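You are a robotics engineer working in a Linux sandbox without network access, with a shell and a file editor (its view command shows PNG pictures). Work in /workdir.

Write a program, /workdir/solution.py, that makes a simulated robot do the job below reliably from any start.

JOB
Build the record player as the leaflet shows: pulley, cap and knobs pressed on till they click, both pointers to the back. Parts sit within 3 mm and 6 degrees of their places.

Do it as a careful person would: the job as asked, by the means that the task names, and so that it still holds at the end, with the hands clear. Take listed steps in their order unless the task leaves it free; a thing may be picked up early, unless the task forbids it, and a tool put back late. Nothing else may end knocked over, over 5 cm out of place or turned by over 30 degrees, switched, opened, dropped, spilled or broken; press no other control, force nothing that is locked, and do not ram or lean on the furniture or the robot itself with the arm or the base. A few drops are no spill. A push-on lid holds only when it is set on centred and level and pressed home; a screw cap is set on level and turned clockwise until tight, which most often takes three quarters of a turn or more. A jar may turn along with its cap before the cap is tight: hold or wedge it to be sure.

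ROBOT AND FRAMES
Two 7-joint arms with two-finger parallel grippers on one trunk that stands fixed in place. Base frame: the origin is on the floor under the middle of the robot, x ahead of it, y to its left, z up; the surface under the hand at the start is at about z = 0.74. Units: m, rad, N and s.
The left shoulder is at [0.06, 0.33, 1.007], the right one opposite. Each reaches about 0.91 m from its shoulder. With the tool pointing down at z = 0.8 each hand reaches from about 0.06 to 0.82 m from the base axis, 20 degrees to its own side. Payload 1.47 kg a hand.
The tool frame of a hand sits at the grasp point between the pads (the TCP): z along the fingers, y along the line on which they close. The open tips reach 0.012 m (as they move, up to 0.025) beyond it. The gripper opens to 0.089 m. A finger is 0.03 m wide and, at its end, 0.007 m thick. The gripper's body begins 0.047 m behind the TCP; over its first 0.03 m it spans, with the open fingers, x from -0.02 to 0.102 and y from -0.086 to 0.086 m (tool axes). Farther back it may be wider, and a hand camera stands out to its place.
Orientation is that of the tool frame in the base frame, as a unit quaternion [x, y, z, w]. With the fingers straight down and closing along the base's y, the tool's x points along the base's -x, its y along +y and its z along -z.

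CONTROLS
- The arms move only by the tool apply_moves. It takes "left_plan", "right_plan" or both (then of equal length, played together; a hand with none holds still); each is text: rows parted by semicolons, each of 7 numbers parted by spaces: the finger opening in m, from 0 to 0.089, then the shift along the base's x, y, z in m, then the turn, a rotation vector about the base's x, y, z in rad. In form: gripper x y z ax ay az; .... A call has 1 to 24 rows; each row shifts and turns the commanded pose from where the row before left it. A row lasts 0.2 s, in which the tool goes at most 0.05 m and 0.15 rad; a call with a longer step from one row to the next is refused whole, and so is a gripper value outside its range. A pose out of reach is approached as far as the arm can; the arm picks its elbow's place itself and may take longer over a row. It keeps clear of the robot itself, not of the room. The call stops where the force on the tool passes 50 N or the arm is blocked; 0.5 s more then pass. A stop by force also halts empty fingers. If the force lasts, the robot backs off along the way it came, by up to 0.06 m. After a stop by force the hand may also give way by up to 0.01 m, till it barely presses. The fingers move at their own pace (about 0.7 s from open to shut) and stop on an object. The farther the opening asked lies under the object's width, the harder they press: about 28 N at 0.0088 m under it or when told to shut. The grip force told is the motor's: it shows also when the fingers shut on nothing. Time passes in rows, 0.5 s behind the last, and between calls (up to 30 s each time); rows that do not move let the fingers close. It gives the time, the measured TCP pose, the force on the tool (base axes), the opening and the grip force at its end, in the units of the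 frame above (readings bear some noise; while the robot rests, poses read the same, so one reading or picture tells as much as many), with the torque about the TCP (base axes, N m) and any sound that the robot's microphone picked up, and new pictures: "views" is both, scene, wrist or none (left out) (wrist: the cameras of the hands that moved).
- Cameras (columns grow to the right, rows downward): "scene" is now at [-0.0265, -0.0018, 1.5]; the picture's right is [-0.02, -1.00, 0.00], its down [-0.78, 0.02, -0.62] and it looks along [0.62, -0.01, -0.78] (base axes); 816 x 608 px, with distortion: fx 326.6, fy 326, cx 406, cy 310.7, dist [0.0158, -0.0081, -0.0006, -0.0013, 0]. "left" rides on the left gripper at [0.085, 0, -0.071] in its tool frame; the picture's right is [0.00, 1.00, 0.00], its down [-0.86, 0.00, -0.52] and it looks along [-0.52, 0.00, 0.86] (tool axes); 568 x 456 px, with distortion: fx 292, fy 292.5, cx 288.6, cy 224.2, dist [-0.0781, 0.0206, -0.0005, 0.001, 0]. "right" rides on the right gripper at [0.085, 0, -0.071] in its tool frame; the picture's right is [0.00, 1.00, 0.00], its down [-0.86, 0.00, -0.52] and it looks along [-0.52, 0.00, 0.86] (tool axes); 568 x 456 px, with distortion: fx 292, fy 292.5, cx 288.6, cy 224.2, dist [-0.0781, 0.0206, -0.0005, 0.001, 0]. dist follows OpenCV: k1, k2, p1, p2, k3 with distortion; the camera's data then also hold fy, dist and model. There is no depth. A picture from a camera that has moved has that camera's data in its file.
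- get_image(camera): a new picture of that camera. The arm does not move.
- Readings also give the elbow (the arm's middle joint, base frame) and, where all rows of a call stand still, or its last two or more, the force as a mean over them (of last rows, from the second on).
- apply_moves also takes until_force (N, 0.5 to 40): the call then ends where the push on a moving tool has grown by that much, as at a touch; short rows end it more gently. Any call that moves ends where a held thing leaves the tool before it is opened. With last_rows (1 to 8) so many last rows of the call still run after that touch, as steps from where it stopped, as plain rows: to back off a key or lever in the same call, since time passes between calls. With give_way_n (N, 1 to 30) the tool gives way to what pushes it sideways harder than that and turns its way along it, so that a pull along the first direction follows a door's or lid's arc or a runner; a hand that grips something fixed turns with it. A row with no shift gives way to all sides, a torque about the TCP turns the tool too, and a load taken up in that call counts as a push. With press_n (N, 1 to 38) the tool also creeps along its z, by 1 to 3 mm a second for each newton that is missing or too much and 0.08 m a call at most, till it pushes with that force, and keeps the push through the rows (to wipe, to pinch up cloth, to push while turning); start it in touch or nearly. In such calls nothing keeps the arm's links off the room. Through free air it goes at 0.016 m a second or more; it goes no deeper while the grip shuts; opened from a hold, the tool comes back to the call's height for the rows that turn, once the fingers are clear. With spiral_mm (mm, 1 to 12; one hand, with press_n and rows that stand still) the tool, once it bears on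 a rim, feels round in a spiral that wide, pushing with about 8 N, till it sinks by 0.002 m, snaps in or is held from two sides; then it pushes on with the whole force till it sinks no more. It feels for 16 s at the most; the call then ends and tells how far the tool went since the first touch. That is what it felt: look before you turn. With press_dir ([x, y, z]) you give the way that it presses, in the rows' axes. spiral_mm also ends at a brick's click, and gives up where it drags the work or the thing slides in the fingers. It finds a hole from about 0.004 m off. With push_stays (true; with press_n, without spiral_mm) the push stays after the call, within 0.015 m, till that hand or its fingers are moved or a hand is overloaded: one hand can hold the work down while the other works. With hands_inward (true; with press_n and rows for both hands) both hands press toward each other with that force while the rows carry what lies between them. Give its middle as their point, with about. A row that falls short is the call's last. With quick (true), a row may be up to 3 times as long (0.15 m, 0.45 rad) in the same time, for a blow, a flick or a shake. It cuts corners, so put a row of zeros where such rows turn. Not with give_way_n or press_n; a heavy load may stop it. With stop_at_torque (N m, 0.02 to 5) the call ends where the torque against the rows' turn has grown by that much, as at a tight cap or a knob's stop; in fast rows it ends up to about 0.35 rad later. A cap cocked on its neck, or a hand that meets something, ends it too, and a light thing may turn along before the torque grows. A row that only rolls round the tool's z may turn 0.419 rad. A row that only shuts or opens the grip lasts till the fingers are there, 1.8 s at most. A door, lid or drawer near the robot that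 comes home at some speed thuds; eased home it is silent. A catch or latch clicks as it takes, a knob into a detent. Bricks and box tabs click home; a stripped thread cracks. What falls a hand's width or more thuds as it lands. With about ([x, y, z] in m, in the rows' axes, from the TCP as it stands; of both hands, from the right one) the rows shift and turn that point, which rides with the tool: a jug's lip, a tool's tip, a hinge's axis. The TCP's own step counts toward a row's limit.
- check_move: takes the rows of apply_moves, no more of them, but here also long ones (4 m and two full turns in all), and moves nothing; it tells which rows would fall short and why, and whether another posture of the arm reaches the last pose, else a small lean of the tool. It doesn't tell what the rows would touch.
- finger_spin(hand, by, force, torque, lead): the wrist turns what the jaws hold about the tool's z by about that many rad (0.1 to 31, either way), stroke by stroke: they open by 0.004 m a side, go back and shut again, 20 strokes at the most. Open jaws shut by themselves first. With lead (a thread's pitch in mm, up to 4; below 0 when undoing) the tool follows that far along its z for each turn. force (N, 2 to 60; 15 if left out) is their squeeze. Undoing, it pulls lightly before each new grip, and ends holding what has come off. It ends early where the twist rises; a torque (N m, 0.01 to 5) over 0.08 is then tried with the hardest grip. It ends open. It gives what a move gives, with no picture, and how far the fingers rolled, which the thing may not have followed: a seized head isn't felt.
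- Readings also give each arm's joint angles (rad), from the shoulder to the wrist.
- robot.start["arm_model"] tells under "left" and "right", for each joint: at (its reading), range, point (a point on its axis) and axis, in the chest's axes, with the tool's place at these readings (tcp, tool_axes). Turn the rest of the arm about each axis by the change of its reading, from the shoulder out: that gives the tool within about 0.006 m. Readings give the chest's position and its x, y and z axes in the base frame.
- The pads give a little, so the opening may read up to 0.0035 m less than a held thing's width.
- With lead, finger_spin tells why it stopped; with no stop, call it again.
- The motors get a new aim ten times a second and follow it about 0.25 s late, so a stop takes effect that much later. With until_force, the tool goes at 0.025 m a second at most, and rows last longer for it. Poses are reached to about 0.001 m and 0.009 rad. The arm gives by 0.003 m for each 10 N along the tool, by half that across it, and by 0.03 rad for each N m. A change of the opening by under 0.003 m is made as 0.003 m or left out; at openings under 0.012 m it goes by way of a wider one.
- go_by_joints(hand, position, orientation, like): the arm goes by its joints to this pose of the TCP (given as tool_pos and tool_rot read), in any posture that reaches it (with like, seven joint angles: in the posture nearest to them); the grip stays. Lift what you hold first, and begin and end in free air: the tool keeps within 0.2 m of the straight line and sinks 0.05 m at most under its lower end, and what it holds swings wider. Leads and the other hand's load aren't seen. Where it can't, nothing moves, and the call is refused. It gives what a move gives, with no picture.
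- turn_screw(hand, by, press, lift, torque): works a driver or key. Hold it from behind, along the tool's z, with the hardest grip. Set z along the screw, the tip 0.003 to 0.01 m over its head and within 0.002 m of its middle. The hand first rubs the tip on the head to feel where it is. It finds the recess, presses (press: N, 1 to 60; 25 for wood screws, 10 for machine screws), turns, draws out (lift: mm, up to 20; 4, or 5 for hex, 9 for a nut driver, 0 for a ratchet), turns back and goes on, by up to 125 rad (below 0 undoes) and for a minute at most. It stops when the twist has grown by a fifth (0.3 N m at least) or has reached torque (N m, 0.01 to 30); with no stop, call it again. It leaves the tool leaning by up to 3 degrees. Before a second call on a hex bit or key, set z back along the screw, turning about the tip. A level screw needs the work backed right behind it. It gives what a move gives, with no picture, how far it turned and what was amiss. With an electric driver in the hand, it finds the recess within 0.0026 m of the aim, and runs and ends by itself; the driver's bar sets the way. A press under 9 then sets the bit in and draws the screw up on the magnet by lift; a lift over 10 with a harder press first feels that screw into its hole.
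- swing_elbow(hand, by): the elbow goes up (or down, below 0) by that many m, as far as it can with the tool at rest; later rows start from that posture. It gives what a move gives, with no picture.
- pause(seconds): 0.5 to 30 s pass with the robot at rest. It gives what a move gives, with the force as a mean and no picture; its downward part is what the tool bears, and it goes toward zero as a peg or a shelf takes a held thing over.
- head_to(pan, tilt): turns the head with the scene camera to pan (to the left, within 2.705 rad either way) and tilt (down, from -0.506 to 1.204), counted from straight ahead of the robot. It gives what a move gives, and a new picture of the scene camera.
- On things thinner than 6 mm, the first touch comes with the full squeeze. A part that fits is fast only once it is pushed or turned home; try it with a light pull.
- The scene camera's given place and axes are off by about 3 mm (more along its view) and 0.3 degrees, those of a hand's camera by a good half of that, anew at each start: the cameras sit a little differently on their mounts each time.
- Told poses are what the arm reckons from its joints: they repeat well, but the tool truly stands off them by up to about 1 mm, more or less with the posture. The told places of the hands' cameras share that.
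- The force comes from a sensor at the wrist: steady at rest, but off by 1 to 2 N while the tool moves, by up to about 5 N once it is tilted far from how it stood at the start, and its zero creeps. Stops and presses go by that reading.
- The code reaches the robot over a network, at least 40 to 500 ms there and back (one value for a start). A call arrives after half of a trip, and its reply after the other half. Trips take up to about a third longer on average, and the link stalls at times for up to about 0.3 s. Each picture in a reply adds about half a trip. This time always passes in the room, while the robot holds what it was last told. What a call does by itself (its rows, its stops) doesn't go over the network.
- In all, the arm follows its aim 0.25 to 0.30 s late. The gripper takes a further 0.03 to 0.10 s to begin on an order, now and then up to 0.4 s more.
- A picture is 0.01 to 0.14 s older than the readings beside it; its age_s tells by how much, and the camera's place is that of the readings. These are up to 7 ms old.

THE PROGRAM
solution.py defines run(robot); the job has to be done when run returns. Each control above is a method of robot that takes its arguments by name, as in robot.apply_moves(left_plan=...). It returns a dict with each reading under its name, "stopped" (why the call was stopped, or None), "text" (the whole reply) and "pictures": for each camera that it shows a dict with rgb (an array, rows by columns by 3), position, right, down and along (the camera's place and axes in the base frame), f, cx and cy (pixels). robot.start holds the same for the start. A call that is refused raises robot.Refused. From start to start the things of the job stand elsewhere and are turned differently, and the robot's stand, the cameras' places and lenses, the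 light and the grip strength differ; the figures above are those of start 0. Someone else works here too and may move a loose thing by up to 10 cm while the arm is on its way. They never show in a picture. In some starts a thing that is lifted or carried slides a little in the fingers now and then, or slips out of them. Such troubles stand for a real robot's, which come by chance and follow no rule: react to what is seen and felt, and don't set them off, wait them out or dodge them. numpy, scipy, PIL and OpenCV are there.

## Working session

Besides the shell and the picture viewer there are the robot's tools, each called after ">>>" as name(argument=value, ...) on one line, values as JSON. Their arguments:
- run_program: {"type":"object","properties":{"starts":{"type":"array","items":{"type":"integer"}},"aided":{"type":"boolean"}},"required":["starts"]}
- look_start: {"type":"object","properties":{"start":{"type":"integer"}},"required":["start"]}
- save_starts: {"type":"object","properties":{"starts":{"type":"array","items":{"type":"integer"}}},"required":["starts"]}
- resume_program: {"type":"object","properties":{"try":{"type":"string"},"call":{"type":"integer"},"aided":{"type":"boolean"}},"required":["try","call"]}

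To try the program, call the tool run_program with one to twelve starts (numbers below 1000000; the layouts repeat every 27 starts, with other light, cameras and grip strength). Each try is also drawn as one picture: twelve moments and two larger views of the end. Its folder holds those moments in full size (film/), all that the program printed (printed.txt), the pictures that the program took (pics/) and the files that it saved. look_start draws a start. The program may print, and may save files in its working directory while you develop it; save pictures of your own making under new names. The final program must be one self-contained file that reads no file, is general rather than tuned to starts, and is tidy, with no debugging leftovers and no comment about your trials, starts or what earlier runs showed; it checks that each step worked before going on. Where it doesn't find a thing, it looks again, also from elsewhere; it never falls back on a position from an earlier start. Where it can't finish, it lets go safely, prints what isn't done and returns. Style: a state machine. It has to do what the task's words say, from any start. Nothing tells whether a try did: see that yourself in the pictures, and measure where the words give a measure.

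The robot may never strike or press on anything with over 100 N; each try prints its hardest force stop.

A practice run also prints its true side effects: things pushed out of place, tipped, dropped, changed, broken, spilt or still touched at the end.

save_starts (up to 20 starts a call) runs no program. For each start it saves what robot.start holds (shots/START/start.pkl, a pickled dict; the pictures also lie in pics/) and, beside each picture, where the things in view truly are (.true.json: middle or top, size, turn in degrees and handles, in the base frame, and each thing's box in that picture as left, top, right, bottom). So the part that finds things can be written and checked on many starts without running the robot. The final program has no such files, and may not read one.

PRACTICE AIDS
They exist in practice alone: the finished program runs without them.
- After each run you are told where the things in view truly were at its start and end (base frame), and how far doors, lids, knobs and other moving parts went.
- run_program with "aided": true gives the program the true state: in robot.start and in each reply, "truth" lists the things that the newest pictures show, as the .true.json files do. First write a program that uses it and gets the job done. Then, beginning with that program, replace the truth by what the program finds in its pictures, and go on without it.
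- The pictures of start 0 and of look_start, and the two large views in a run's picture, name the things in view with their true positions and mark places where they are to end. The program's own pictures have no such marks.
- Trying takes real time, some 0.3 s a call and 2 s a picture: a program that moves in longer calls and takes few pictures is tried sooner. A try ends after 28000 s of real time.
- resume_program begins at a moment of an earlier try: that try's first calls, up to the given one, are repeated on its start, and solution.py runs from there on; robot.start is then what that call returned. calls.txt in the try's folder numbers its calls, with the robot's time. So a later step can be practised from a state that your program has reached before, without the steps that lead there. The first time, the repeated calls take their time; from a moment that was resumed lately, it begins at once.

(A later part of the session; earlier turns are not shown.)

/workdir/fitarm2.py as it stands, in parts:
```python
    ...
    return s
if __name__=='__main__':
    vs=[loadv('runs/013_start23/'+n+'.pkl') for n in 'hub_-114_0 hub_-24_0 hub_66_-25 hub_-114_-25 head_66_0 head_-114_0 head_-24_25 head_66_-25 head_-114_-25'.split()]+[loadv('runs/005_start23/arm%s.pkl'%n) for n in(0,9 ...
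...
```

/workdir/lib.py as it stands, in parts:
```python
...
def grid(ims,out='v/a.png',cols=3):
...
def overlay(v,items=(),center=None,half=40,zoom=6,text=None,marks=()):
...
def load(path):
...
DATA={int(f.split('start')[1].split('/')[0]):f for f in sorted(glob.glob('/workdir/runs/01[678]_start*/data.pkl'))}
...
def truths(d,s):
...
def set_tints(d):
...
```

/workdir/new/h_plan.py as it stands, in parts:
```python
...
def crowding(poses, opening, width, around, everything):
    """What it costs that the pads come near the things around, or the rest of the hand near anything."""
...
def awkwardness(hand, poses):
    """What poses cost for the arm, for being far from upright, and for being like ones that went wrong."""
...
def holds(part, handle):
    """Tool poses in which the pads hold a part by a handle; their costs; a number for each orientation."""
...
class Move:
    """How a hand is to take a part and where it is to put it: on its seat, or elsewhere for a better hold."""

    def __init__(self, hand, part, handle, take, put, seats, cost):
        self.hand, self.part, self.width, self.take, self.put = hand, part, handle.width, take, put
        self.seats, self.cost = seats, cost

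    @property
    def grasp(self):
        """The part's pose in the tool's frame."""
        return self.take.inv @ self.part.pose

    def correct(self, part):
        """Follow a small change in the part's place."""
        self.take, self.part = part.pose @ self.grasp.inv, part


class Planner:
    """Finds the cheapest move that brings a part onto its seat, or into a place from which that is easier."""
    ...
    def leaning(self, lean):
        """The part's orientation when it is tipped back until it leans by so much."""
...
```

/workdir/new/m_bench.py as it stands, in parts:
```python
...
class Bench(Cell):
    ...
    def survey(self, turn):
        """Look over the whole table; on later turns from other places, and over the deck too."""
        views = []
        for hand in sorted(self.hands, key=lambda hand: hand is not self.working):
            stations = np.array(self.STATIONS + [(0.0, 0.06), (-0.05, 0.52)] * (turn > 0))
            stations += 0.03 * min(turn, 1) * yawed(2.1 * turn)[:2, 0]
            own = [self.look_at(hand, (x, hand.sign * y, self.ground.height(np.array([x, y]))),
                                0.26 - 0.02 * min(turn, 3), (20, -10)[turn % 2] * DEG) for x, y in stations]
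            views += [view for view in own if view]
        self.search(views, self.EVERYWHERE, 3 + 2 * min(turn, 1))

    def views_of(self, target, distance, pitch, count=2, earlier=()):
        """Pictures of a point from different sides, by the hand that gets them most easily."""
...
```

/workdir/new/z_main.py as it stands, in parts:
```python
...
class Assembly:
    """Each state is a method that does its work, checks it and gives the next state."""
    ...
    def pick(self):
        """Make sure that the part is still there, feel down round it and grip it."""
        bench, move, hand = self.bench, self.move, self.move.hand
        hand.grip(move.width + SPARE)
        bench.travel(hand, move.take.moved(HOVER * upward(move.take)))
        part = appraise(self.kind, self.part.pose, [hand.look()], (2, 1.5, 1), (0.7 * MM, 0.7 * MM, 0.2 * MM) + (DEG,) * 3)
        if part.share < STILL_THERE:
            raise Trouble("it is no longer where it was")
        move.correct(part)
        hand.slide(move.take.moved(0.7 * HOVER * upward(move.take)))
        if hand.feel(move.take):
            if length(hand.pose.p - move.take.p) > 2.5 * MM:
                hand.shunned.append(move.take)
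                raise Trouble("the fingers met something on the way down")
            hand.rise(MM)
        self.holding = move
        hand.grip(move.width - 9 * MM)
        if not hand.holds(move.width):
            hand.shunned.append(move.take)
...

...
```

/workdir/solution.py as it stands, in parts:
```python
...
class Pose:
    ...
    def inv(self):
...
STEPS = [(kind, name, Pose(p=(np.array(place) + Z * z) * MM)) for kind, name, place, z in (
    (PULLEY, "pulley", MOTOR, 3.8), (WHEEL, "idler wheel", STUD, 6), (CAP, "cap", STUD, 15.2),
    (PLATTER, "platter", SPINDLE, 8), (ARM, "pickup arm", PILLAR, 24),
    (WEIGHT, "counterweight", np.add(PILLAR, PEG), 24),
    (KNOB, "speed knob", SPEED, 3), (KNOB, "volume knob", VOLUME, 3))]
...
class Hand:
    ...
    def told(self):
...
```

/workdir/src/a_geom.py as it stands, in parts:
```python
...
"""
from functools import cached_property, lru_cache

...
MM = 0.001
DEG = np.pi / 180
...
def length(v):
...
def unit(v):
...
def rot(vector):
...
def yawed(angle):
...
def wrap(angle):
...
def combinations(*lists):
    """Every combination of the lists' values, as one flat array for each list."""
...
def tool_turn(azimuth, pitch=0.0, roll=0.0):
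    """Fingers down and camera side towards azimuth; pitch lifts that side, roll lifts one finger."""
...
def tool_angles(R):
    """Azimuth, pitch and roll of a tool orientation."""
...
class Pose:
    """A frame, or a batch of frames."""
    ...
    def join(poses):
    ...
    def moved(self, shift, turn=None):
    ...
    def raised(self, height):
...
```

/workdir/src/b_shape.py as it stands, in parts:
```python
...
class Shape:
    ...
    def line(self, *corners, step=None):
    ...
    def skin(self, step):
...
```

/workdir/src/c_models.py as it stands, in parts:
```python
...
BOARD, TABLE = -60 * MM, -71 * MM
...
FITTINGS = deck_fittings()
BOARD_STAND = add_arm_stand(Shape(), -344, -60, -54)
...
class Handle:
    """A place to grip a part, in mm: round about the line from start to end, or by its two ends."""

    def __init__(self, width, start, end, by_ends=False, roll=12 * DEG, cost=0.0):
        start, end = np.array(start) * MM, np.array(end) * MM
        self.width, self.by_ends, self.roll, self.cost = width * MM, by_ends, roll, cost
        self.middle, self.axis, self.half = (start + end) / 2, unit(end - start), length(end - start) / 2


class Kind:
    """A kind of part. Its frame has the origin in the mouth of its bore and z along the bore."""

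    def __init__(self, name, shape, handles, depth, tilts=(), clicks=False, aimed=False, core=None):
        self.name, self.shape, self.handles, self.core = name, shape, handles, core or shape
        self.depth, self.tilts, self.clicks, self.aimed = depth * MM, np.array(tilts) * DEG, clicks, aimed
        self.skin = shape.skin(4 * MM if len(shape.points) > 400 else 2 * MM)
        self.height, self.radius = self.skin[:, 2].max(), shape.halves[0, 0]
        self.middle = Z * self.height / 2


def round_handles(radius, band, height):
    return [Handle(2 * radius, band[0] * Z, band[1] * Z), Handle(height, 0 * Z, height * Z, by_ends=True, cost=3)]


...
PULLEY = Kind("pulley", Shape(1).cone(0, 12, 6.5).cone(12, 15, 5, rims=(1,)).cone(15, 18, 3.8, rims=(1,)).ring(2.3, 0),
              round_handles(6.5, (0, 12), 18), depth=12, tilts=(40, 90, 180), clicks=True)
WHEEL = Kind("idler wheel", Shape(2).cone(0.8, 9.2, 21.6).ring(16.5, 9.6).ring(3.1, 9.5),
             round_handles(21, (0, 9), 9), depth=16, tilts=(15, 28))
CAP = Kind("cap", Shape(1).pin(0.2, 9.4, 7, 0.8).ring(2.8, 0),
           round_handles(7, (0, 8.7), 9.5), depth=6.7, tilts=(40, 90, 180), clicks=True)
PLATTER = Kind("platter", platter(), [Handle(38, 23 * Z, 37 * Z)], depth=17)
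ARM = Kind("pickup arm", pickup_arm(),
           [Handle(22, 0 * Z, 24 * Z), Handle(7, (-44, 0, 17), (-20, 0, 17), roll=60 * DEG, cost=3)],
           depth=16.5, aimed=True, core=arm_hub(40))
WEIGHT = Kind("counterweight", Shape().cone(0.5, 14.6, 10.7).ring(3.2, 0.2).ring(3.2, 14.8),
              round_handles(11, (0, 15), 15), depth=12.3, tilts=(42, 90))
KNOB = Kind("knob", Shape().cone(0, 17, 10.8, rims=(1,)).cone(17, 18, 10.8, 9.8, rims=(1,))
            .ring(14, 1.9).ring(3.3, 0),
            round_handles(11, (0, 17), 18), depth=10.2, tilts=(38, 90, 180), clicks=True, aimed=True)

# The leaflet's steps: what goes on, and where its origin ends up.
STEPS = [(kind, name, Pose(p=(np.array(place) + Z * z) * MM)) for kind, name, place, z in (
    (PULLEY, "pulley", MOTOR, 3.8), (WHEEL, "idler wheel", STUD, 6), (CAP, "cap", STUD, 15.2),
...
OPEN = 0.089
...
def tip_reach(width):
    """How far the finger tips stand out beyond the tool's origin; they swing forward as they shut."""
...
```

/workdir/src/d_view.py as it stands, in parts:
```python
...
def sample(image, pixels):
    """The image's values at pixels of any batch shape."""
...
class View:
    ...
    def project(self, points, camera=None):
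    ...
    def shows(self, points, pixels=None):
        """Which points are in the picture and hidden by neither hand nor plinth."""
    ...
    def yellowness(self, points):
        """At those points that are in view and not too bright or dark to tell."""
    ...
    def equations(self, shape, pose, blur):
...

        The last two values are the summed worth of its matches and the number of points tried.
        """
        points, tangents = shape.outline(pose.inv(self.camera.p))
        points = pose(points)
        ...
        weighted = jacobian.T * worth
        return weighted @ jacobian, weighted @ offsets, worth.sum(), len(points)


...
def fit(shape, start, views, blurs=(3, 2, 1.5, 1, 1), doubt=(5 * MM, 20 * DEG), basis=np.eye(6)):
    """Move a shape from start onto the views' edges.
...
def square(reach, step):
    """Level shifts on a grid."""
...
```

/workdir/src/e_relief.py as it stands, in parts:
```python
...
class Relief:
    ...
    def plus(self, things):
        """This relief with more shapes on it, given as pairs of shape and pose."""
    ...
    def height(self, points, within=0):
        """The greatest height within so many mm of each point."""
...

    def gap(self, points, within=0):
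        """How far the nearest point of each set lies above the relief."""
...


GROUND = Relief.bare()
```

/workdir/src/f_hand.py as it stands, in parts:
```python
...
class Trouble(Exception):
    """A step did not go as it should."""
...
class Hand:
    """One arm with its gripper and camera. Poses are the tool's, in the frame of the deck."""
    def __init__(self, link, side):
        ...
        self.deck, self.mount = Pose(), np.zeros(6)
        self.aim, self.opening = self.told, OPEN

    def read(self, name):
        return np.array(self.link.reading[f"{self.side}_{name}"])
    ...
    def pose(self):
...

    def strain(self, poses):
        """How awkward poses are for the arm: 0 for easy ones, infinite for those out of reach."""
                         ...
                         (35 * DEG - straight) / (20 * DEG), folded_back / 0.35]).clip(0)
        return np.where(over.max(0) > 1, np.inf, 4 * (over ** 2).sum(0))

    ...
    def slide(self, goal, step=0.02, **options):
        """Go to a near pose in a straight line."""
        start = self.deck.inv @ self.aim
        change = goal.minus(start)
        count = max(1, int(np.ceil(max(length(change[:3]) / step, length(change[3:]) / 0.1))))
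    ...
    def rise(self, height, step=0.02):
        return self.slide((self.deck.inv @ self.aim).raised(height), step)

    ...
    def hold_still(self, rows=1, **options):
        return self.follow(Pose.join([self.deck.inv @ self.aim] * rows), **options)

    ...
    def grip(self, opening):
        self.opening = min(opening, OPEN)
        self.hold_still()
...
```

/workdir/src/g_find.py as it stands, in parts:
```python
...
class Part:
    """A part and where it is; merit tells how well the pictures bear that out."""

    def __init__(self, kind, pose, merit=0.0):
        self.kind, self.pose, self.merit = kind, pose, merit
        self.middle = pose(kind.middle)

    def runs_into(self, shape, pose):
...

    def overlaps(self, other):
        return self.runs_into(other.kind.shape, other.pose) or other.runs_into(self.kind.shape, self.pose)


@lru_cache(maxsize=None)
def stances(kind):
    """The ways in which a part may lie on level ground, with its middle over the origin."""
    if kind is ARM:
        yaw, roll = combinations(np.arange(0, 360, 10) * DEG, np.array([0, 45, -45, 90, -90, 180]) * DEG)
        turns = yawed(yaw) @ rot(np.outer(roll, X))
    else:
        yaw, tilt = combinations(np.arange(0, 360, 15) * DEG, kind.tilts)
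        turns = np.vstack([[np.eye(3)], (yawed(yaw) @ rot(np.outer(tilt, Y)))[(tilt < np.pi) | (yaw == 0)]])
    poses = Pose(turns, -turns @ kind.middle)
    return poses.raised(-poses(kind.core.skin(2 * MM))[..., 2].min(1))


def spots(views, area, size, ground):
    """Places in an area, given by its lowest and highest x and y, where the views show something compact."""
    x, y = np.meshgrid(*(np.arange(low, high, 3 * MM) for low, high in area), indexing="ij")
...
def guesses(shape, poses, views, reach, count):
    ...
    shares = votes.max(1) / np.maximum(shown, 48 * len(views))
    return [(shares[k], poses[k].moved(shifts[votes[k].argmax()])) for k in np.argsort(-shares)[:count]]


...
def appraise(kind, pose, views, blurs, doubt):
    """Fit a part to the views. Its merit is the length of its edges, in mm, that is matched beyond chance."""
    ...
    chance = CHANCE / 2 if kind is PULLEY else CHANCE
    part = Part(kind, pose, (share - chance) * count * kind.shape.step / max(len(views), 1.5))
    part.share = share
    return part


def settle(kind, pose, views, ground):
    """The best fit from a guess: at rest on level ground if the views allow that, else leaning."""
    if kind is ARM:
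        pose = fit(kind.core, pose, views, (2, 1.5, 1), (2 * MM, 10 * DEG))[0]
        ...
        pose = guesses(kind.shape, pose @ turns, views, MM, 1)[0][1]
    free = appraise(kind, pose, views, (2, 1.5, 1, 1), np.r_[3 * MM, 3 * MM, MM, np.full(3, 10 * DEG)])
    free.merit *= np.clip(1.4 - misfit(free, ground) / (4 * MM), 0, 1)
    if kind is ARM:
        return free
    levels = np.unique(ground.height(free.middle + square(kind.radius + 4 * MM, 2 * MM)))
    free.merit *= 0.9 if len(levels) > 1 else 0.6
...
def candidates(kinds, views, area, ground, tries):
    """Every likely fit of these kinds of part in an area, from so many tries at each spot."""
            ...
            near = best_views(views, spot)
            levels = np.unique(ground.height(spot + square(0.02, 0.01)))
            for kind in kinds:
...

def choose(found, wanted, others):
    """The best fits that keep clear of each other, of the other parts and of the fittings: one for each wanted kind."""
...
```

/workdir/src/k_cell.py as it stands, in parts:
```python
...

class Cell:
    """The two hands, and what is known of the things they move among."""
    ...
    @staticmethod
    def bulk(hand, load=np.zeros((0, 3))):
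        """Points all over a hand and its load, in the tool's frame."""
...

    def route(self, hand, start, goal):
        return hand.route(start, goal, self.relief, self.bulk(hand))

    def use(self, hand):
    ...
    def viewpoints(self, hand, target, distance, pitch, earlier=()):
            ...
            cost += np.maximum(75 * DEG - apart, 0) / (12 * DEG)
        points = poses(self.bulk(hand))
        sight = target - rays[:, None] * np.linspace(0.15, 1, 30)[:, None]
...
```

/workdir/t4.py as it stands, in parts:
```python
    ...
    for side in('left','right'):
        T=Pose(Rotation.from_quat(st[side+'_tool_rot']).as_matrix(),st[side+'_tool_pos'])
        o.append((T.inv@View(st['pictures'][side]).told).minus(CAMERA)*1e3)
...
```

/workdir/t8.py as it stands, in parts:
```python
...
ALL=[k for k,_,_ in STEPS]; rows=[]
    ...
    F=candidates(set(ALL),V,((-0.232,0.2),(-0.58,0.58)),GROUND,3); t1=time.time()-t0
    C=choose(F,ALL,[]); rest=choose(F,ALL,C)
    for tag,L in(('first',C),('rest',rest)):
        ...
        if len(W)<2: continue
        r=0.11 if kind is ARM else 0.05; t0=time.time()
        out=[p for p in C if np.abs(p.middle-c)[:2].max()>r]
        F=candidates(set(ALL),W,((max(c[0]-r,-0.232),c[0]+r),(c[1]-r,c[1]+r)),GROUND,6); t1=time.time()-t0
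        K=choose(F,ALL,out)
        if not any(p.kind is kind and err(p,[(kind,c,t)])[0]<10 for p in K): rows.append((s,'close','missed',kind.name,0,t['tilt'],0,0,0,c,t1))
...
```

View /workdir/v/a.png

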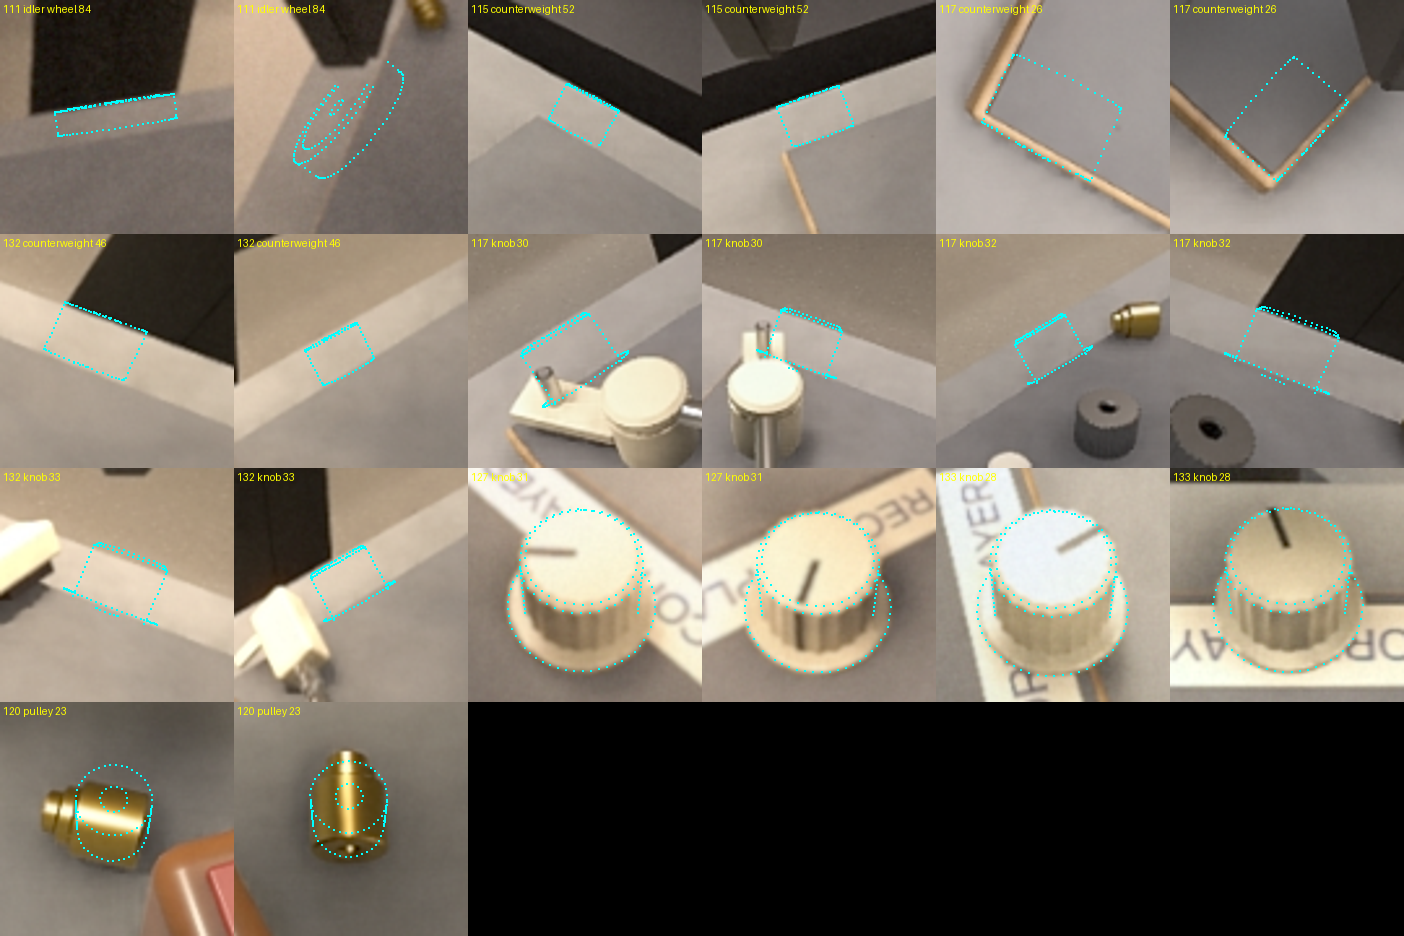

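```bash
cd /workdir; python3 - <<'E'
def sub(f,*pairs):
    s=open(f).read()
    for a,b in pairs:
        assert s.count(a)==1,(f,a,s.count(a))
        s=s.replace(a,b)
    open(f,'w').write(s)
sub('src/a_geom.py',("from functools import","from enum import Enum\nfrom functools import"))
sub('src/d_view.py',
("        The last two values are the summed worth of its matches and the number of points tried.\n",
 "        The last two values are the summed worth of its matches and the number of points tried.\n        The worth falls where edges of some direction are missing, as they are along a table's edge.\n"),
("        return weighted @ jacobian, weighted @ offsets, worth.sum(), len(points)\n",
 """        facing = (normals @ yawed(np.arange(8) * np.pi / 8)[:, :2, 0].T) ** 4
        weakest = ((worth @ facing + worth.mean()) / (facing.sum(0) + 1)).min()
        return weighted @ jacobian, weighted @ offsets, (worth.sum() + weakest * len(points)) / 2, len(points)
"""))
sub('src/c_models.py',
('''    """A place to grip a part, in mm: round about the line from start to end, or by its two ends."""

    def __init__(self, width, start, end, by_ends=False, roll=12 * DEG, cost=0.0):
        start, end = np.array(start) * MM, np.array(end) * MM
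        self.width, self.by_ends, self.roll, self.cost = width * MM, by_ends, roll, cost
''','''    """A place to grip a part, in mm: the line from start to end is to lie between the pads.

    They close along the given direction, or else from any side of that line. They stay above
    floor, counted from the part's lowest point, and the tool pitches by no more than pitch.
    """

    def __init__(self, width, start, end, closing=None, floor=0, pitch=70, cost=0):
        start, end = np.array(start) * MM, np.array(end) * MM
        self.width, self.closing, self.floor, self.pitch, self.cost = width * MM, closing, floor * MM, pitch * DEG, cost
'''),
('''    """A kind of part. Its frame has the origin in the mouth of its bore and z along the bore."""

    def __init__(self, name, shape, handles, depth, tilts=(), clicks=False, aimed=False, core=None):
        self.name, self.shape, self.handles, self.core = name, shape, handles, core or shape
''','''    """A kind of part. Its frame has the origin in the mouth of its bore and z along the bore.

    It goes depth mm onto its pin, may lie at these tilts, and counts as seen from the merit sure on.
    """

    def __init__(self, name, shape, handles, depth, sure, tilts=(), clicks=False, aimed=False, core=None):
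        self.name, self.shape, self.handles, self.sure, self.core = name, shape, handles, sure, core or shape
'''),
("        self.middle = Z * self.height / 2\n","        self.middle, self.centre = Z * self.height / 2, (self.skin.min(0) + self.skin.max(0)) / 2\n"),
("0 * Z, height * Z, by_ends=True, cost=3)","0 * Z, height * Z, closing=Z, cost=3)"),
("depth=12, tilts","depth=12, sure=27, tilts"),("depth=16, tilts","depth=16, sure=50, tilts"),("depth=6.7, tilts","depth=6.7, sure=22, tilts"),
("[Handle(38, 23 * Z, 37 * Z)], depth=17)","[Handle(38, 23 * Z, 37 * Z, floor=23, pitch=30)], depth=17, sure=300)"),
("""[Handle(22, 0 * Z, 24 * Z), Handle(7, (-44, 0, 17), (-20, 0, 17), roll=60 * DEG, cost=3)],
           depth=16.5, aimed""","""[Handle(22, 0 * Z, 24 * Z, closing=Y, pitch=45), Handle(7, (-60, 0, 17), (-36, 0, 17), pitch=25, cost=3)],
           depth=16.5, sure=80, aimed"""),
("depth=12.3, tilts","depth=12.3, sure=22, tilts"),("depth=10.2, tilts","depth=10.2, sure=25, tilts"),
("\n# The leaflet's steps","KINDS = [PULLEY, WHEEL, CAP, PLATTER, ARM, WEIGHT, KNOB]\n\n# The leaflet's steps"))
sub('src/f_hand.py',
("        self.aim, self.opening = self.told, OPEN\n","        self.aim, self.opening = self.told, OPEN\n        self.tint, self.shunned = 0.0, []\n"),
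("""    @property
    def width(self):""","""    @property
    def aimed(self):
        \"\"\"The pose that the arm was last told to take.\"\"\"
        return self.deck.inv @ self.aim

    @property
    def width(self):"""),
("    def strain(self, poses):","""    def holds(self, width):
        return abs(self.width + MM - width) < 3.2 * MM

    def strain(self, poses):"""),
("4 * (over ** 2).sum(0))","4 * (over ** 2).sum(0) + 0.3 * twist)"),
("start = self.deck.inv @ self.aim\n        change","start = self.aimed\n        change"),
("self.slide((self.deck.inv @ self.aim).raised(height), step)","self.slide(self.aimed.raised(height), step)"),
("Pose.join([self.deck.inv @ self.aim] * rows)","Pose.join([self.aimed] * rows)"),
("self.opening = min(opening, OPEN)","self.opening = np.clip(opening, 0, OPEN)"))
sub('src/g_find.py',
("""    def __init__(self, kind, pose, merit=0.0):
        self.kind, self.pose, self.merit = kind, pose, merit
""","""    def __init__(self, kind, pose, merit=0.0, share=0.0):
        self.kind, self.pose, self.merit, self.share = kind, pose, merit, share
"""),
("""    def overlaps(self, other):
        return self.runs_into(other.kind.shape, other.pose) or other.runs_into(self.kind.shape, self.pose)
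""","""    def overlaps(self, other):
        return length(self.middle - other.middle) < 0.26 and (
            self.runs_into(other.kind.shape, other.pose) or other.runs_into(self.kind.shape, self.pose))

    def aim(self, views):
        \"\"\"Turn a knob about its axis until its x runs along the dark line on its top, if the views show that.\"\"\"
        turns = np.arange(360) * DEG
        lines = yawed(turns)[:, None, :, 0] * np.arange(3, 9.1, 0.5)[:, None] * MM + self.kind.height * Z
        darkness = np.zeros(len(turns))
        for view in views if self.kind is KNOB else ():
            facing = unit(view.camera.p - self.middle) @ self.pose.axis
            points = fit(KNOB.shape, self.pose, [view], (1, 1), (0.5 * MM, 0.1 * DEG))[0](lines)
            if facing > 0.3 and view.shows(points.reshape(-1, 3)).mean() > 0.9:
                shade = -np.log(sample(view.rgb.mean(2), view.project(points)) + 10).mean(1)
                darkness += facing * (shade - np.median(shade))
        if darkness.max() > 0.1:
            weights = np.maximum(darkness - darkness.max() / 2, 0) * (np.cos(turns - turns[darkness.argmax()]) > 0.9)
            self.pose = self.pose @ Pose(yawed(np.angle(weights @ np.exp(1j * turns))))
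"""),
("""    return [(shares[k], poses[k].moved(shifts[votes[k].argmax()])) for k in np.argsort(-shares)[:count]]
""","""    poses, best = poses.moved(shifts[votes.argmax(1)]), []
    for _ in range(count):
        k = shares.argmax()
        best.append((shares[k], poses[k]))
        shares[(((poses.R - poses.R[k]) ** 2).sum((1, 2)) < 0.2) & (length(poses.p - poses.p[k]) < 8 * MM)] = 0
    return best
"""),
("""    part = Part(kind, pose, (share - chance) * count * kind.shape.step / max(len(views), 1.5))
    part.share = share
    return part
""","""    return Part(kind, pose, (share - chance) * count * kind.shape.step / max(len(views), 1.5), share)
"""),
('''def settle(kind, pose, views, ground):
    """The best fit from a guess: at rest on level ground if the views allow that, else leaning."""
    if kind is ARM:''','''def refine(kind, pose, views):
    """The best fit from a guess."""
    if kind is ARM:'''),
("""    free = appraise(kind, pose, views, (2, 1.5, 1, 1), np.r_[3 * MM, 3 * MM, MM, np.full(3, 10 * DEG)])
""",'''    return appraise(kind, pose, views, (2, 1.5, 1, 1), np.r_[3 * MM, 3 * MM, MM, np.full(3, 10 * DEG)])


def settle(kind, pose, views, ground):
    """The best fit from a guess: at rest on level ground if the views allow that, else leaning."""
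    free = refine(kind, pose, views)
'''),
("levels = np.unique(ground.height(spot + square(0.02, 0.01)))","levels = ground.levels(spot + square(0.02, 0.01))"),
("levels = np.unique(ground.height(free.middle + square(kind.radius + 4 * MM, 2 * MM)))","levels = ground.levels(free.middle + square(kind.radius + 4 * MM, 2 * MM))"))
s=open('src/g_find.py').read(); s=s[:s.index('def choose')]+'''def choose(fits, others):
    """The best fits that keep clear of each other, of the other parts and of the fittings."""
    chosen = []
    for part in sorted(fits, key=lambda part: -part.merit):
        if (part.merit > 0.2 * part.kind.sure and not any(part.overlaps(other) for other in others + chosen)
                and not any(part.runs_into(shape, Pose()) for shape in (FITTINGS, BOARD_STAND))):
            chosen.append(part)
    return chosen
'''
open('src/g_find.py','w').write(s)
sub('src/e_relief.py',("    def gap(self","""    def levels(self, points):
        \"\"\"The two commonest heights under the points.\"\"\"
        heights, counts = np.unique(self.height(points), return_counts=True)
        return heights[np.argsort(-counts)[:2]]

    def gap(self"""))
sub('src/k_cell.py',
("""    def route(self, hand, start, goal):
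        return hand.route(start, goal, self.relief, self.bulk(hand))
""","""    def route(self, hand, start, goal, load=NO_LOAD):
        return hand.route(start, goal, self.relief, self.bulk(load), 0.03 if len(load) else 0.04)
"""),
("def bulk(hand, load=np.zeros((0, 3))):","def bulk(load=NO_LOAD):"),("poses(self.bulk(hand))","poses(self.bulk())"),
("class Cell:","NO_LOAD = np.zeros((0, 3))\n\n\nclass Cell:"))
sub('new/m_bench.py',("            views += [view for view in own if view]\n","""            views += [view for view in own if view]
            tints = [view.yellowness(square(0.38, 0.02) * (0.3, 1, 0) + BOARD * Z) for view in own if view]
            hand.tint = np.median(np.concatenate(tints)) if tints else hand.tint
"""))
open('new/h_plan.py','a').write('''

def pressing_pose(hands, point, relief):
    """The best hand, and its pose, for touching a point from above with the tips of the shut fingers."""
    azimuth, pitch = combinations(np.arange(0, 360, 10) * DEG, np.arange(0, 41, 5) * DEG)
    turns = tool_turn(azimuth, pitch)
    tips = np.outer(pitch > 0, -13 * MM * X) + tip_reach(0.0) * Z
    poses = Pose(turns, point - (turns @ tips[..., None])[..., 0])
    crowd = crowding(poses.raised(-2 * MM), 0.0, 0.0, relief, relief) + 2 * (pitch > 0)
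    costs = np.array([awkwardness(hand, poses) + crowd for hand in hands])
    if not np.isfinite(costs.min()):
        raise Trouble("no hand can press on it")
    side, best = np.unravel_index(costs.argmin(), costs.shape)
    return hands[side], poses[best]
''')
sub('new/z_main.py',("STILL_THERE","0.45 * self.part.share"))
s=open('t8.py').read()
s=s.replace("C=choose(F,ALL,[]); rest=choose(F,ALL,C)","C0=choose(F,[]); C=[p for k in KINDS for p in [q for q in C0 if q.kind is k][:1+(k is KNOB)]]; rest=[p for p in C0 if p not in C]")
s=s.replace("K=choose(F,ALL,out)","K=choose(F,out)").replace("r=0.11 if kind is ARM else 0.05","r=0.11 if kind is ARM else 0.05")
open('t8.py','w').write(s)
s=open('t9.py').read().replace("r[7]>22","r[7]>0.8*kind.sure").replace("r[7]<33","r[7]<kind.sure*1.1"); open('t9.py','w').write(s)
E
mv new/* src/; rmdir new; cat > t16.py <<'E'
from lib import *
cv2.setNumThreads(1)
E=[]
for s in DATA:
    d=load(DATA[s]); set_tints(d)
    for kind,c,t in truths(d,s):
        if kind is not KNOB or t['tilt']>3: continue
        W=[v for v in d['V'] if v.tag=='close '+t['name'] and length(v.project(c)-v.centre)<70 and length(v.camera.p-c)<0.37][:2]
        if len(W)<2: continue
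        p=settle(KNOB,Pose(p=c-KNOB.middle),W,GROUND); p.aim(W)
        E.append((s,p.merit,wrap(p.pose.yaw-(t['yaw']+90)*DEG)/DEG))
E=np.array(E); print(E[np.abs(E[:,2])>2].round(1)); print(len(E),np.median(E[:,2]),np.percentile(np.abs(E[:,2]),(50,90)))
E
python3 t16.py; (bash ev.sh c > ev_out.txt 2>&1 &)
```

```text
[]
47 -0.2691384503667563 [0.7343 1.4814]
```

```bash
cd /workdir; cat > t17.py <<'E'
from lib import *
cv2.setNumThreads(1)
class FL: reading={k+'_'+n:v for k in('left','right') for n,v in(('tool_rot',[0,1,0,0]),('tool_pos',[0.3,0,1.1]))}
def parts_of(s):
    f='cache_parts_%d.pkl'%s; f='v/'+f
    if not os.path.exists(f):
        d=load(DATA[s]); set_tints(d); out=[]
        for kind,c,t in truths(d,s):
            W=[v for v in d['V'] if v.tag=='close '+t['name'] and length(v.project(c)-v.centre)<70 and length(v.camera.p-c)<0.37][:2]
            r=0.09 if kind is ARM else 0.03; A=((c[0]-r,c[0]+r),(c[1]-r,c[1]+r))
            F=(candidates([kind],W,A,GROUND,8) if W else [])+candidates([kind],[v for v in d['V'] if v.tag=='survey'],A,GROUND,6)
            F=[p for p in F if length(p.pose(kind.centre)-c)<0.012]
            if F: p=max(F,key=lambda p:p.merit); out.append((KINDS.index(kind),p.pose.R.copy(),p.pose.p.copy(),p.merit))
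        pickle.dump((out,d['cal']),open(f,'wb'))
    out,cal=pickle.load(open(f,'rb'))
    return choose([Part(KINDS[k],Pose(R,p),max(m,60)) for k,R,p,m in out],[]),cal
if __name__=='__main__':
  for s in (list(map(int,sys.argv[2:])) or list(DATA)[int(sys.argv[1])::2]):
    P,cal=parts_of(s); H=[Hand(FL,k) for k in('left','right')]
    for h in H: h.deck=Pose(*cal[h.side][:2])
    fixed=GROUND.plus([(FITTINGS,Pose()),(BOARD_STAND,Pose())]); placed=[]; line=[]; t0=time.time()
    for kind,name,seat in STEPS:
        c=[p for p in P if p.kind is kind]
        if not c: line.append(name[:3]+':absent'); continue
        part=c[0]; P.remove(part); txt=name[:3]+'%d'%(part.pose.tilt/DEG)
        for k in range(4):
            around=fixed.plus([(p.kind.shape,p.pose) for p in P+placed])
            m=Planner(H,part,seat,GROUND,around).best()
            if m is None: txt+=' NONE'; break
            e=m.put@m.grasp; a=tool_angles(m.take.R); b=tool_angles(m.put.R)
            txt+=' %s%s%d/%d%s(%.0f)'%(m.hand.side[0].upper(),'' if m.seats else '>t%d:'%round(e.tilt/DEG),round(a[1]/DEG),round(b[1]/DEG),'r%d/%d'%(a[2]/DEG,b[2]/DEG) if max(abs(a[2]),abs(b[2]))>8*DEG else '',m.cost)
            if m.seats: break
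            lean=0 if e.tilt<45*DEG else 90*DEG
            R=rot((lean-e.tilt)*unit(np.cross(Z,e.axis)+1e-9*X))@e.R; q=Pose(R,e.p); part=Part(kind,q.raised(-GROUND.gap(q(kind.skin))))
        placed.append(Part(kind,seat)); line.append(txt)
    print(s,'%.0fs'%(time.time()-t0),' | '.join(line),flush=True)
E
OMP_NUM_THREADS=1 python3 t17.py 0 23 11 129
```

```text
Traceback (most recent call last):
  File "/workdir/t17.py", line 19, in <module>
    P,cal=parts_of(s); H=[Hand(FL,k) for k in('left','right')]
          ~~~~~~~~^^^
  File "/workdir/t17.py", line 7, in parts_of
    d=load(DATA[s]); set_tints(d); out=[]
           ~~~~^^^
KeyError: 23
```

```bash
cd /workdir; OMP_NUM_THREADS=1 python3 t17.py 0 131 11 129
```

```text
131 10s pul89 R>t24:0/-66(18) R0/0(1) | idl0 R0/0(3) | cap0 R0/0(5) | pla0 L0/0(1) | pic2 R-15/-12(6) | cou89 R>t24:-5/61(17) R0/0(1) | spe0 R0/0(1) | vol90 R0/90(9)
11 8s pul89 L0/90(12) | idl0 R>t0:0/0(15) L0/0(4) | cap0 L0/0(6) | pla0 L15/15(4) | pic7 R40/33(10) | cou0 L35/35(8) | spe0 L0/0(1) | vol0 L0/0(3)
129 5s pul90 L>t90:0/0(22) L0/90(10) | idl28 L30/1(6) | cap0 L15/15(11) | pla0 L5/5(2) | pic84 NONE | cou0 R25/25(5) | spe0 L10/10(3) | vol0 L0/0(3)
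```

```bash
cd /workdir; cat > t18.py <<'E'
from t17 import *
s=int(sys.argv[1]); P,cal=parts_of(s); H=[Hand(FL,k) for k in('left','right')]
for h in H: h.deck=Pose(*cal[h.side][:2])
fixed=GROUND.plus([(FITTINGS,Pose()),(BOARD_STAND,Pose())])
part=[p for p in P if p.kind is ARM][0]; print((part.pose.p*1e3).round(),part.pose.R.round(2).tolist(),part.merit, GROUND.gap(part.pose(ARM.skin)))
around=fixed.plus([(p.kind.shape,p.pose) for p in P if p is not part and p.kind in(WEIGHT,KNOB)])
pl=Planner(H,part,STEPS[4][2],GROUND,around)
for h in ARM.handles:
    po,c,g=holds(part,h); print(len(po),np.unique((tool_angles(po.R)[2]/DEG).round()))
for h,po,c,g in pl.holds: print(len(po),np.unique((tool_angles(po.R)[2]/DEG).round()))
d=load(DATA[s]); grid([overlay(v,[(ARM.shape,part.pose)],zoom=1.2) for v in d['V'] if v.tag=='close pickup arm'][:2],cols=2)
E
python3 t18.py 129
```

```text
[  28. -405.  -60.] [[-0.54, 0.1, 0.83], [-0.84, -0.02, -0.54], [-0.03, -0.99, 0.09]] 112.89894285693128 -0.0018517656221659629
0 []
7256 [-40. -30. -20. -10.  -0.  10.  20.  30.  40.]
0 []
0 []
```

View /workdir/v/a.png

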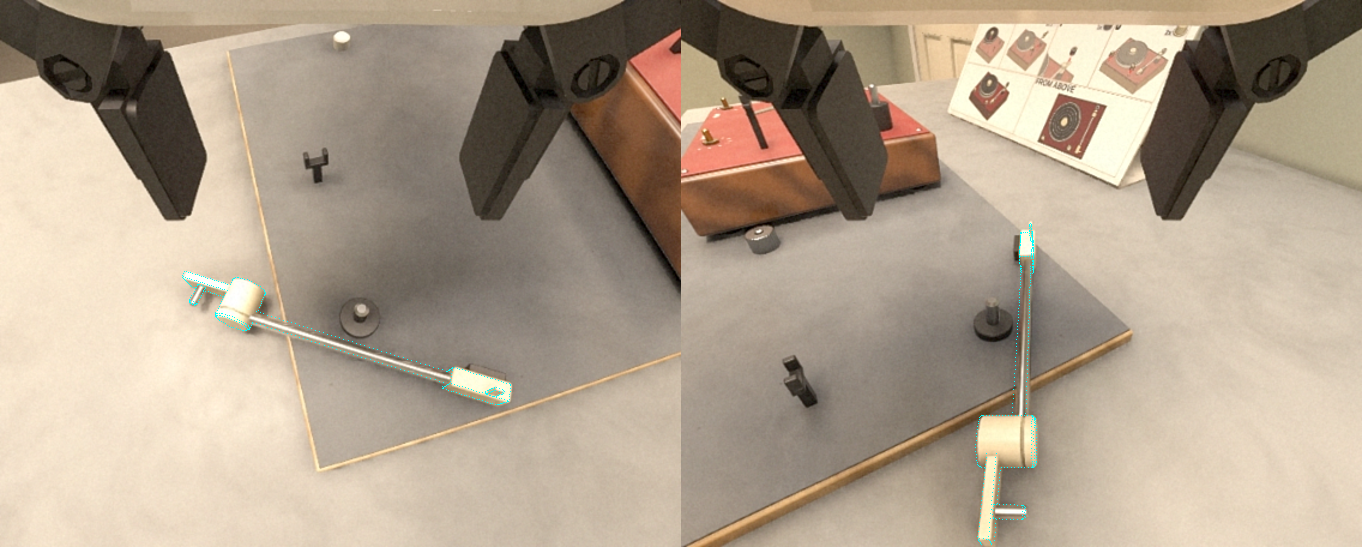

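```bash
cd /workdir; cat > sub.py <<'E'
def sub(f,*pairs):
    s=open(f).read()
    for a,b in pairs:
        assert s.count(a)==1,(f,a,s.count(a))
        s=s.replace(a,b)
    open(f,'w').write(s)
E
python3 - <<'E'
from sub import sub
sub('src/c_models.py',("""[Handle(22, 0 * Z, 24 * Z, closing=Y, pitch=45), Handle(7, (-60, 0, 17), (-36, 0, 17), pitch=25, cost=3)],""",
"""[Handle(22, 0 * Z, 24 * Z, closing=Y, pitch=45), Handle(25, 0 * Z, 25 * Z, closing=Z, pitch=45, cost=3),
            *(Handle(7, (x - 12, 0, 17), (x + 12, 0, 17), pitch=25, cost=-x / 20) for x in (-40, -65, -95))],"""))
E
cat > dev_log.py <<'E'


import pickle, time as _time
_T={'idler wheel':WHEEL,'platter':PLATTER,'pickup arm':ARM,'counterweight':WEIGHT,'motor pulley':PULLEY,'idler cap':CAP,'pointer knob':KNOB}
def _f(v,k=1e3): return '('+','.join('%.1f'%(x*k) for x in v)+')'
def run(robot):
    A=Assembly(robot); link=A.link; log=open('log.txt','w'); saved=[]; last={'truth':[]}
    def say(*a): print(*a,file=log,flush=True)
    plain=link.call
    def call(control,**a):
        r=plain(control,**a); last['n']=last.get('n',0)+1
        if control=='get_image':
            last['pic']=r['pictures'][a['camera']]; t=r.get('truth') or []
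            last['truth']=t['things'] if isinstance(t,dict) else t
        if control!='check_move' and (r.get('stopped') or r.get('heard') not in (None,'','nothing')):
            say('      #%d'%last['n'],{k:v for k,v in a.items() if 'plan' not in k},'|',r.get('stopped'),'|',r.get('heard'))
        if control=='check_move' and 'fall short' in r['text']: say('      #%d check:'%last['n'],r['text'][:150])
        return r
    link.call=call
    look=Hand.look
    def look2(h):
        v=look(h); saved.append(dict(tag=last.get('state'),name=A.name,n=last['n'],side=h.side,pic=last['pic'],tool=(v.told.R.copy(),v.told.p.copy()),width=v.width,truth=last['truth'])); return v
    Hand.look=look2
    def true(kind,pose,h):
        c=pose(kind.centre); T=[(h.deck.inv(np.array(t['centre'],float))-c,t) for t in last['truth'] if _T.get(t['name']) is kind]
        if not T: return ''
        e,t=min(T,key=lambda x:length(x[0])); return ' true-off %s tilt %s yaw %s'%(_f(e),t['tilt'],t['yaw'])
    def wrap_state(name):
        f=getattr(A,name)
        def g():
            last['state']=name; c0=_time.process_time(); head='#%d t%.0f %s %s'%(last.get('n',0),link.reading['time_s'],name.upper(),A.name)
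            try: nxt=f()
            except Trouble as e: say(head,'TROUBLE',e); raise
            x=''; m=A.move; p=A.part
            if name in('locate','check') and p: x='at %s tilt %.1f yaw %.1f merit %.0f share %.2f'%(_f(p.pose.p),p.pose.tilt/DEG,p.pose.yaw/DEG,p.merit,p.share)+true(p.kind,p.pose,A.bench.working)
            if name=='survey': x=' '.join('%s:%.0f%s'%(q.kind.name[:3],q.merit,_f(q.middle[:2])) for q in A.bench.loose)
            if name=='plan': x='%s %s w%.0f take %s put %s at %s lean %.0f cost %.1f grasp %s'%(m.hand.side,'SEAT' if m.seats else 'stage',m.width*1e3,_f(tool_angles(m.take.R),1/DEG),_f(tool_angles(m.put.R),1/DEG),_f((m.put@m.grasp).p),(m.put@m.grasp).tilt/DEG,m.cost,_f(m.grasp(m.part.kind.middle)-Z*tip_reach(m.width)))
            if name=='pick': x='width %.1f hover share %.2f shift %s'%(m.hand.width*1e3,m.part.share,_f(m.part.pose.p-p.pose.p))
            if name=='carry' and last['truth']:
                m.hand.look(); x='width %.1f'%(m.hand.width*1e3)+true(m.part.kind,m.hand.pose@m.grasp,m.hand)
            if name=='seat': x='end %s'%_f(last['rel'])
            if name=='stage': x='end %s'%_f(last['rel'])
            say(head,'->',nxt.name,x,'cpu %.0f'%(_time.process_time()-c0)); return nxt
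        setattr(A,name,g)
    for st in State:
        if st is not State.END: wrap_state(st.name.lower())
    lg=A.let_go
    def let_go(): last['rel']=A.move.hand.pose.p-A.move.put.p; lg()
    A.let_go=let_go
    try: A.run()
    finally:
        say('END t%.0f calls %d'%(link.reading['time_s'],last['n']))
        for e in saved: e['pic']={k:(cv2.imencode('.png',v)[1] if k=='rgb' else v) for k,v in e['pic'].items()}
        pickle.dump(dict(views=saved,cal={h.side:(h.deck.R.copy(),h.deck.p.copy(),h.mount) for h in A.hands},tint={h.side:h.tint for h in A.hands}),open('data.pkl','wb'))
E
cat src/*.py dev_log.py > solution.py; python3 -c "import solution"; cat ev_out.txt | cut -c1-170; df -h /workdir | tail -1; du -sh runs
```

```text
/dev/vda        252G  2.9G   79G   4% /
1.4G	runs
```

>>> run_program(starts=[131,11], aided=true)

```text
start 131: the program ran to its end; ended at 404 s after 248 calls; force stops 0; side effects: none; picture: runs/019_start131/film.png
truly, at the start (base frame, m): idler wheel middle [0.601, -0.227, 0.755], turned -16.0 degrees; platter middle [0.491, 0.308, 0.77], turned -77.0 degrees; pickup arm middle [0.347, -0.377, 0.761], turned 66.0 degrees; counterweight middle [0.547, -0.429, 0.75], turned 3.0 degrees; motor pulley middle [0.552, -0.273, 0.757], turned 152.0 degrees; idler cap middle [0.308, 0.045, 0.756], turned -6.0 degrees; pointer knob middle [0.309, 0.28, 0.76], turned -19.0 degrees; pointer knob middle [0.263, 0.129, 0.751], turned 91.0 degrees; record player plinth middle [0.477, -0.025, 0.804], turned -90.0 degrees; grey job board middle [0.447, -0.025, 0.759], turned -90.0 degrees; record player leaflet middle [0.807, -0.039, 0.873], turned -96.0 degrees
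truly, at the end (base frame, m): idler wheel middle [0.601, -0.227, 0.755], turned -16.0 degrees; platter middle [0.506, 0.231, 0.77], turned -76.0 degrees; pickup arm middle [0.348, -0.377, 0.761], turned 66.0 degrees; counterweight middle [0.547, -0.429, 0.75], turned 3.0 degrees; motor pulley middle [0.482, 0.068, 0.825], turned 81.0 degrees; idler cap middle [0.308, 0.045, 0.756], turned -6.0 degrees; pointer knob middle [0.309, 0.28, 0.76], turned -19.0 degrees; pointer knob middle [0.263, 0.129, 0.751], turned 91.0 degrees
pulley: it does not sit as it should
pulley: tried often enough
Not done: pulley, idler wheel, cap, platter, pickup arm, counterweight, speed knob, volume knob

start 11: the program ran to its end; ended at 437 s after 246 calls; force stops 0; side effects: none; picture: runs/019_start11/film.png
truly, at the start (base frame, m): idler wheel middle [0.679, -0.325, 0.744], turned 5.0 degrees; platter middle [0.781, 0.434, 0.77], turned 143.0 degrees; pickup arm middle [0.751, -0.221, 0.757], turned 0.0 degrees; counterweight middle [0.585, -0.103, 0.758], turned -173.0 degrees; motor pulley middle [0.505, -0.054, 0.746], turned -106.0 degrees; idler cap middle [0.536, 0.195, 0.756], turned -143.0 degrees; pointer knob middle [0.513, 0.425, 0.749], turned -48.0 degrees; pointer knob middle [0.601, 0.454, 0.76], turned 140.0 degrees
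truly, at the end (base frame, m): idler wheel middle [0.679, -0.325, 0.744], turned 5.0 degrees; platter middle [0.781, 0.434, 0.77], turned 143.0 degrees; pickup arm middle [0.751, -0.221, 0.757], turned 0.0 degrees; counterweight middle [0.585, -0.103, 0.758], turned -173.0 degrees; motor pulley middle [0.732, 0.218, 0.825], turned 100.0 degrees; idler cap middle [0.536, 0.195, 0.756], turned -143.0 degrees; pointer knob middle [0.513, 0.425, 0.749], turned -48.0 degrees; pointer knob middle [0.604, 0.455, 0.76], turned 141.0 degrees
pulley: it does not sit as it should
pulley: tried often enough
Not done: pulley, idler wheel, cap, platter, pickup arm, counterweight, speed knob, volume knob
```

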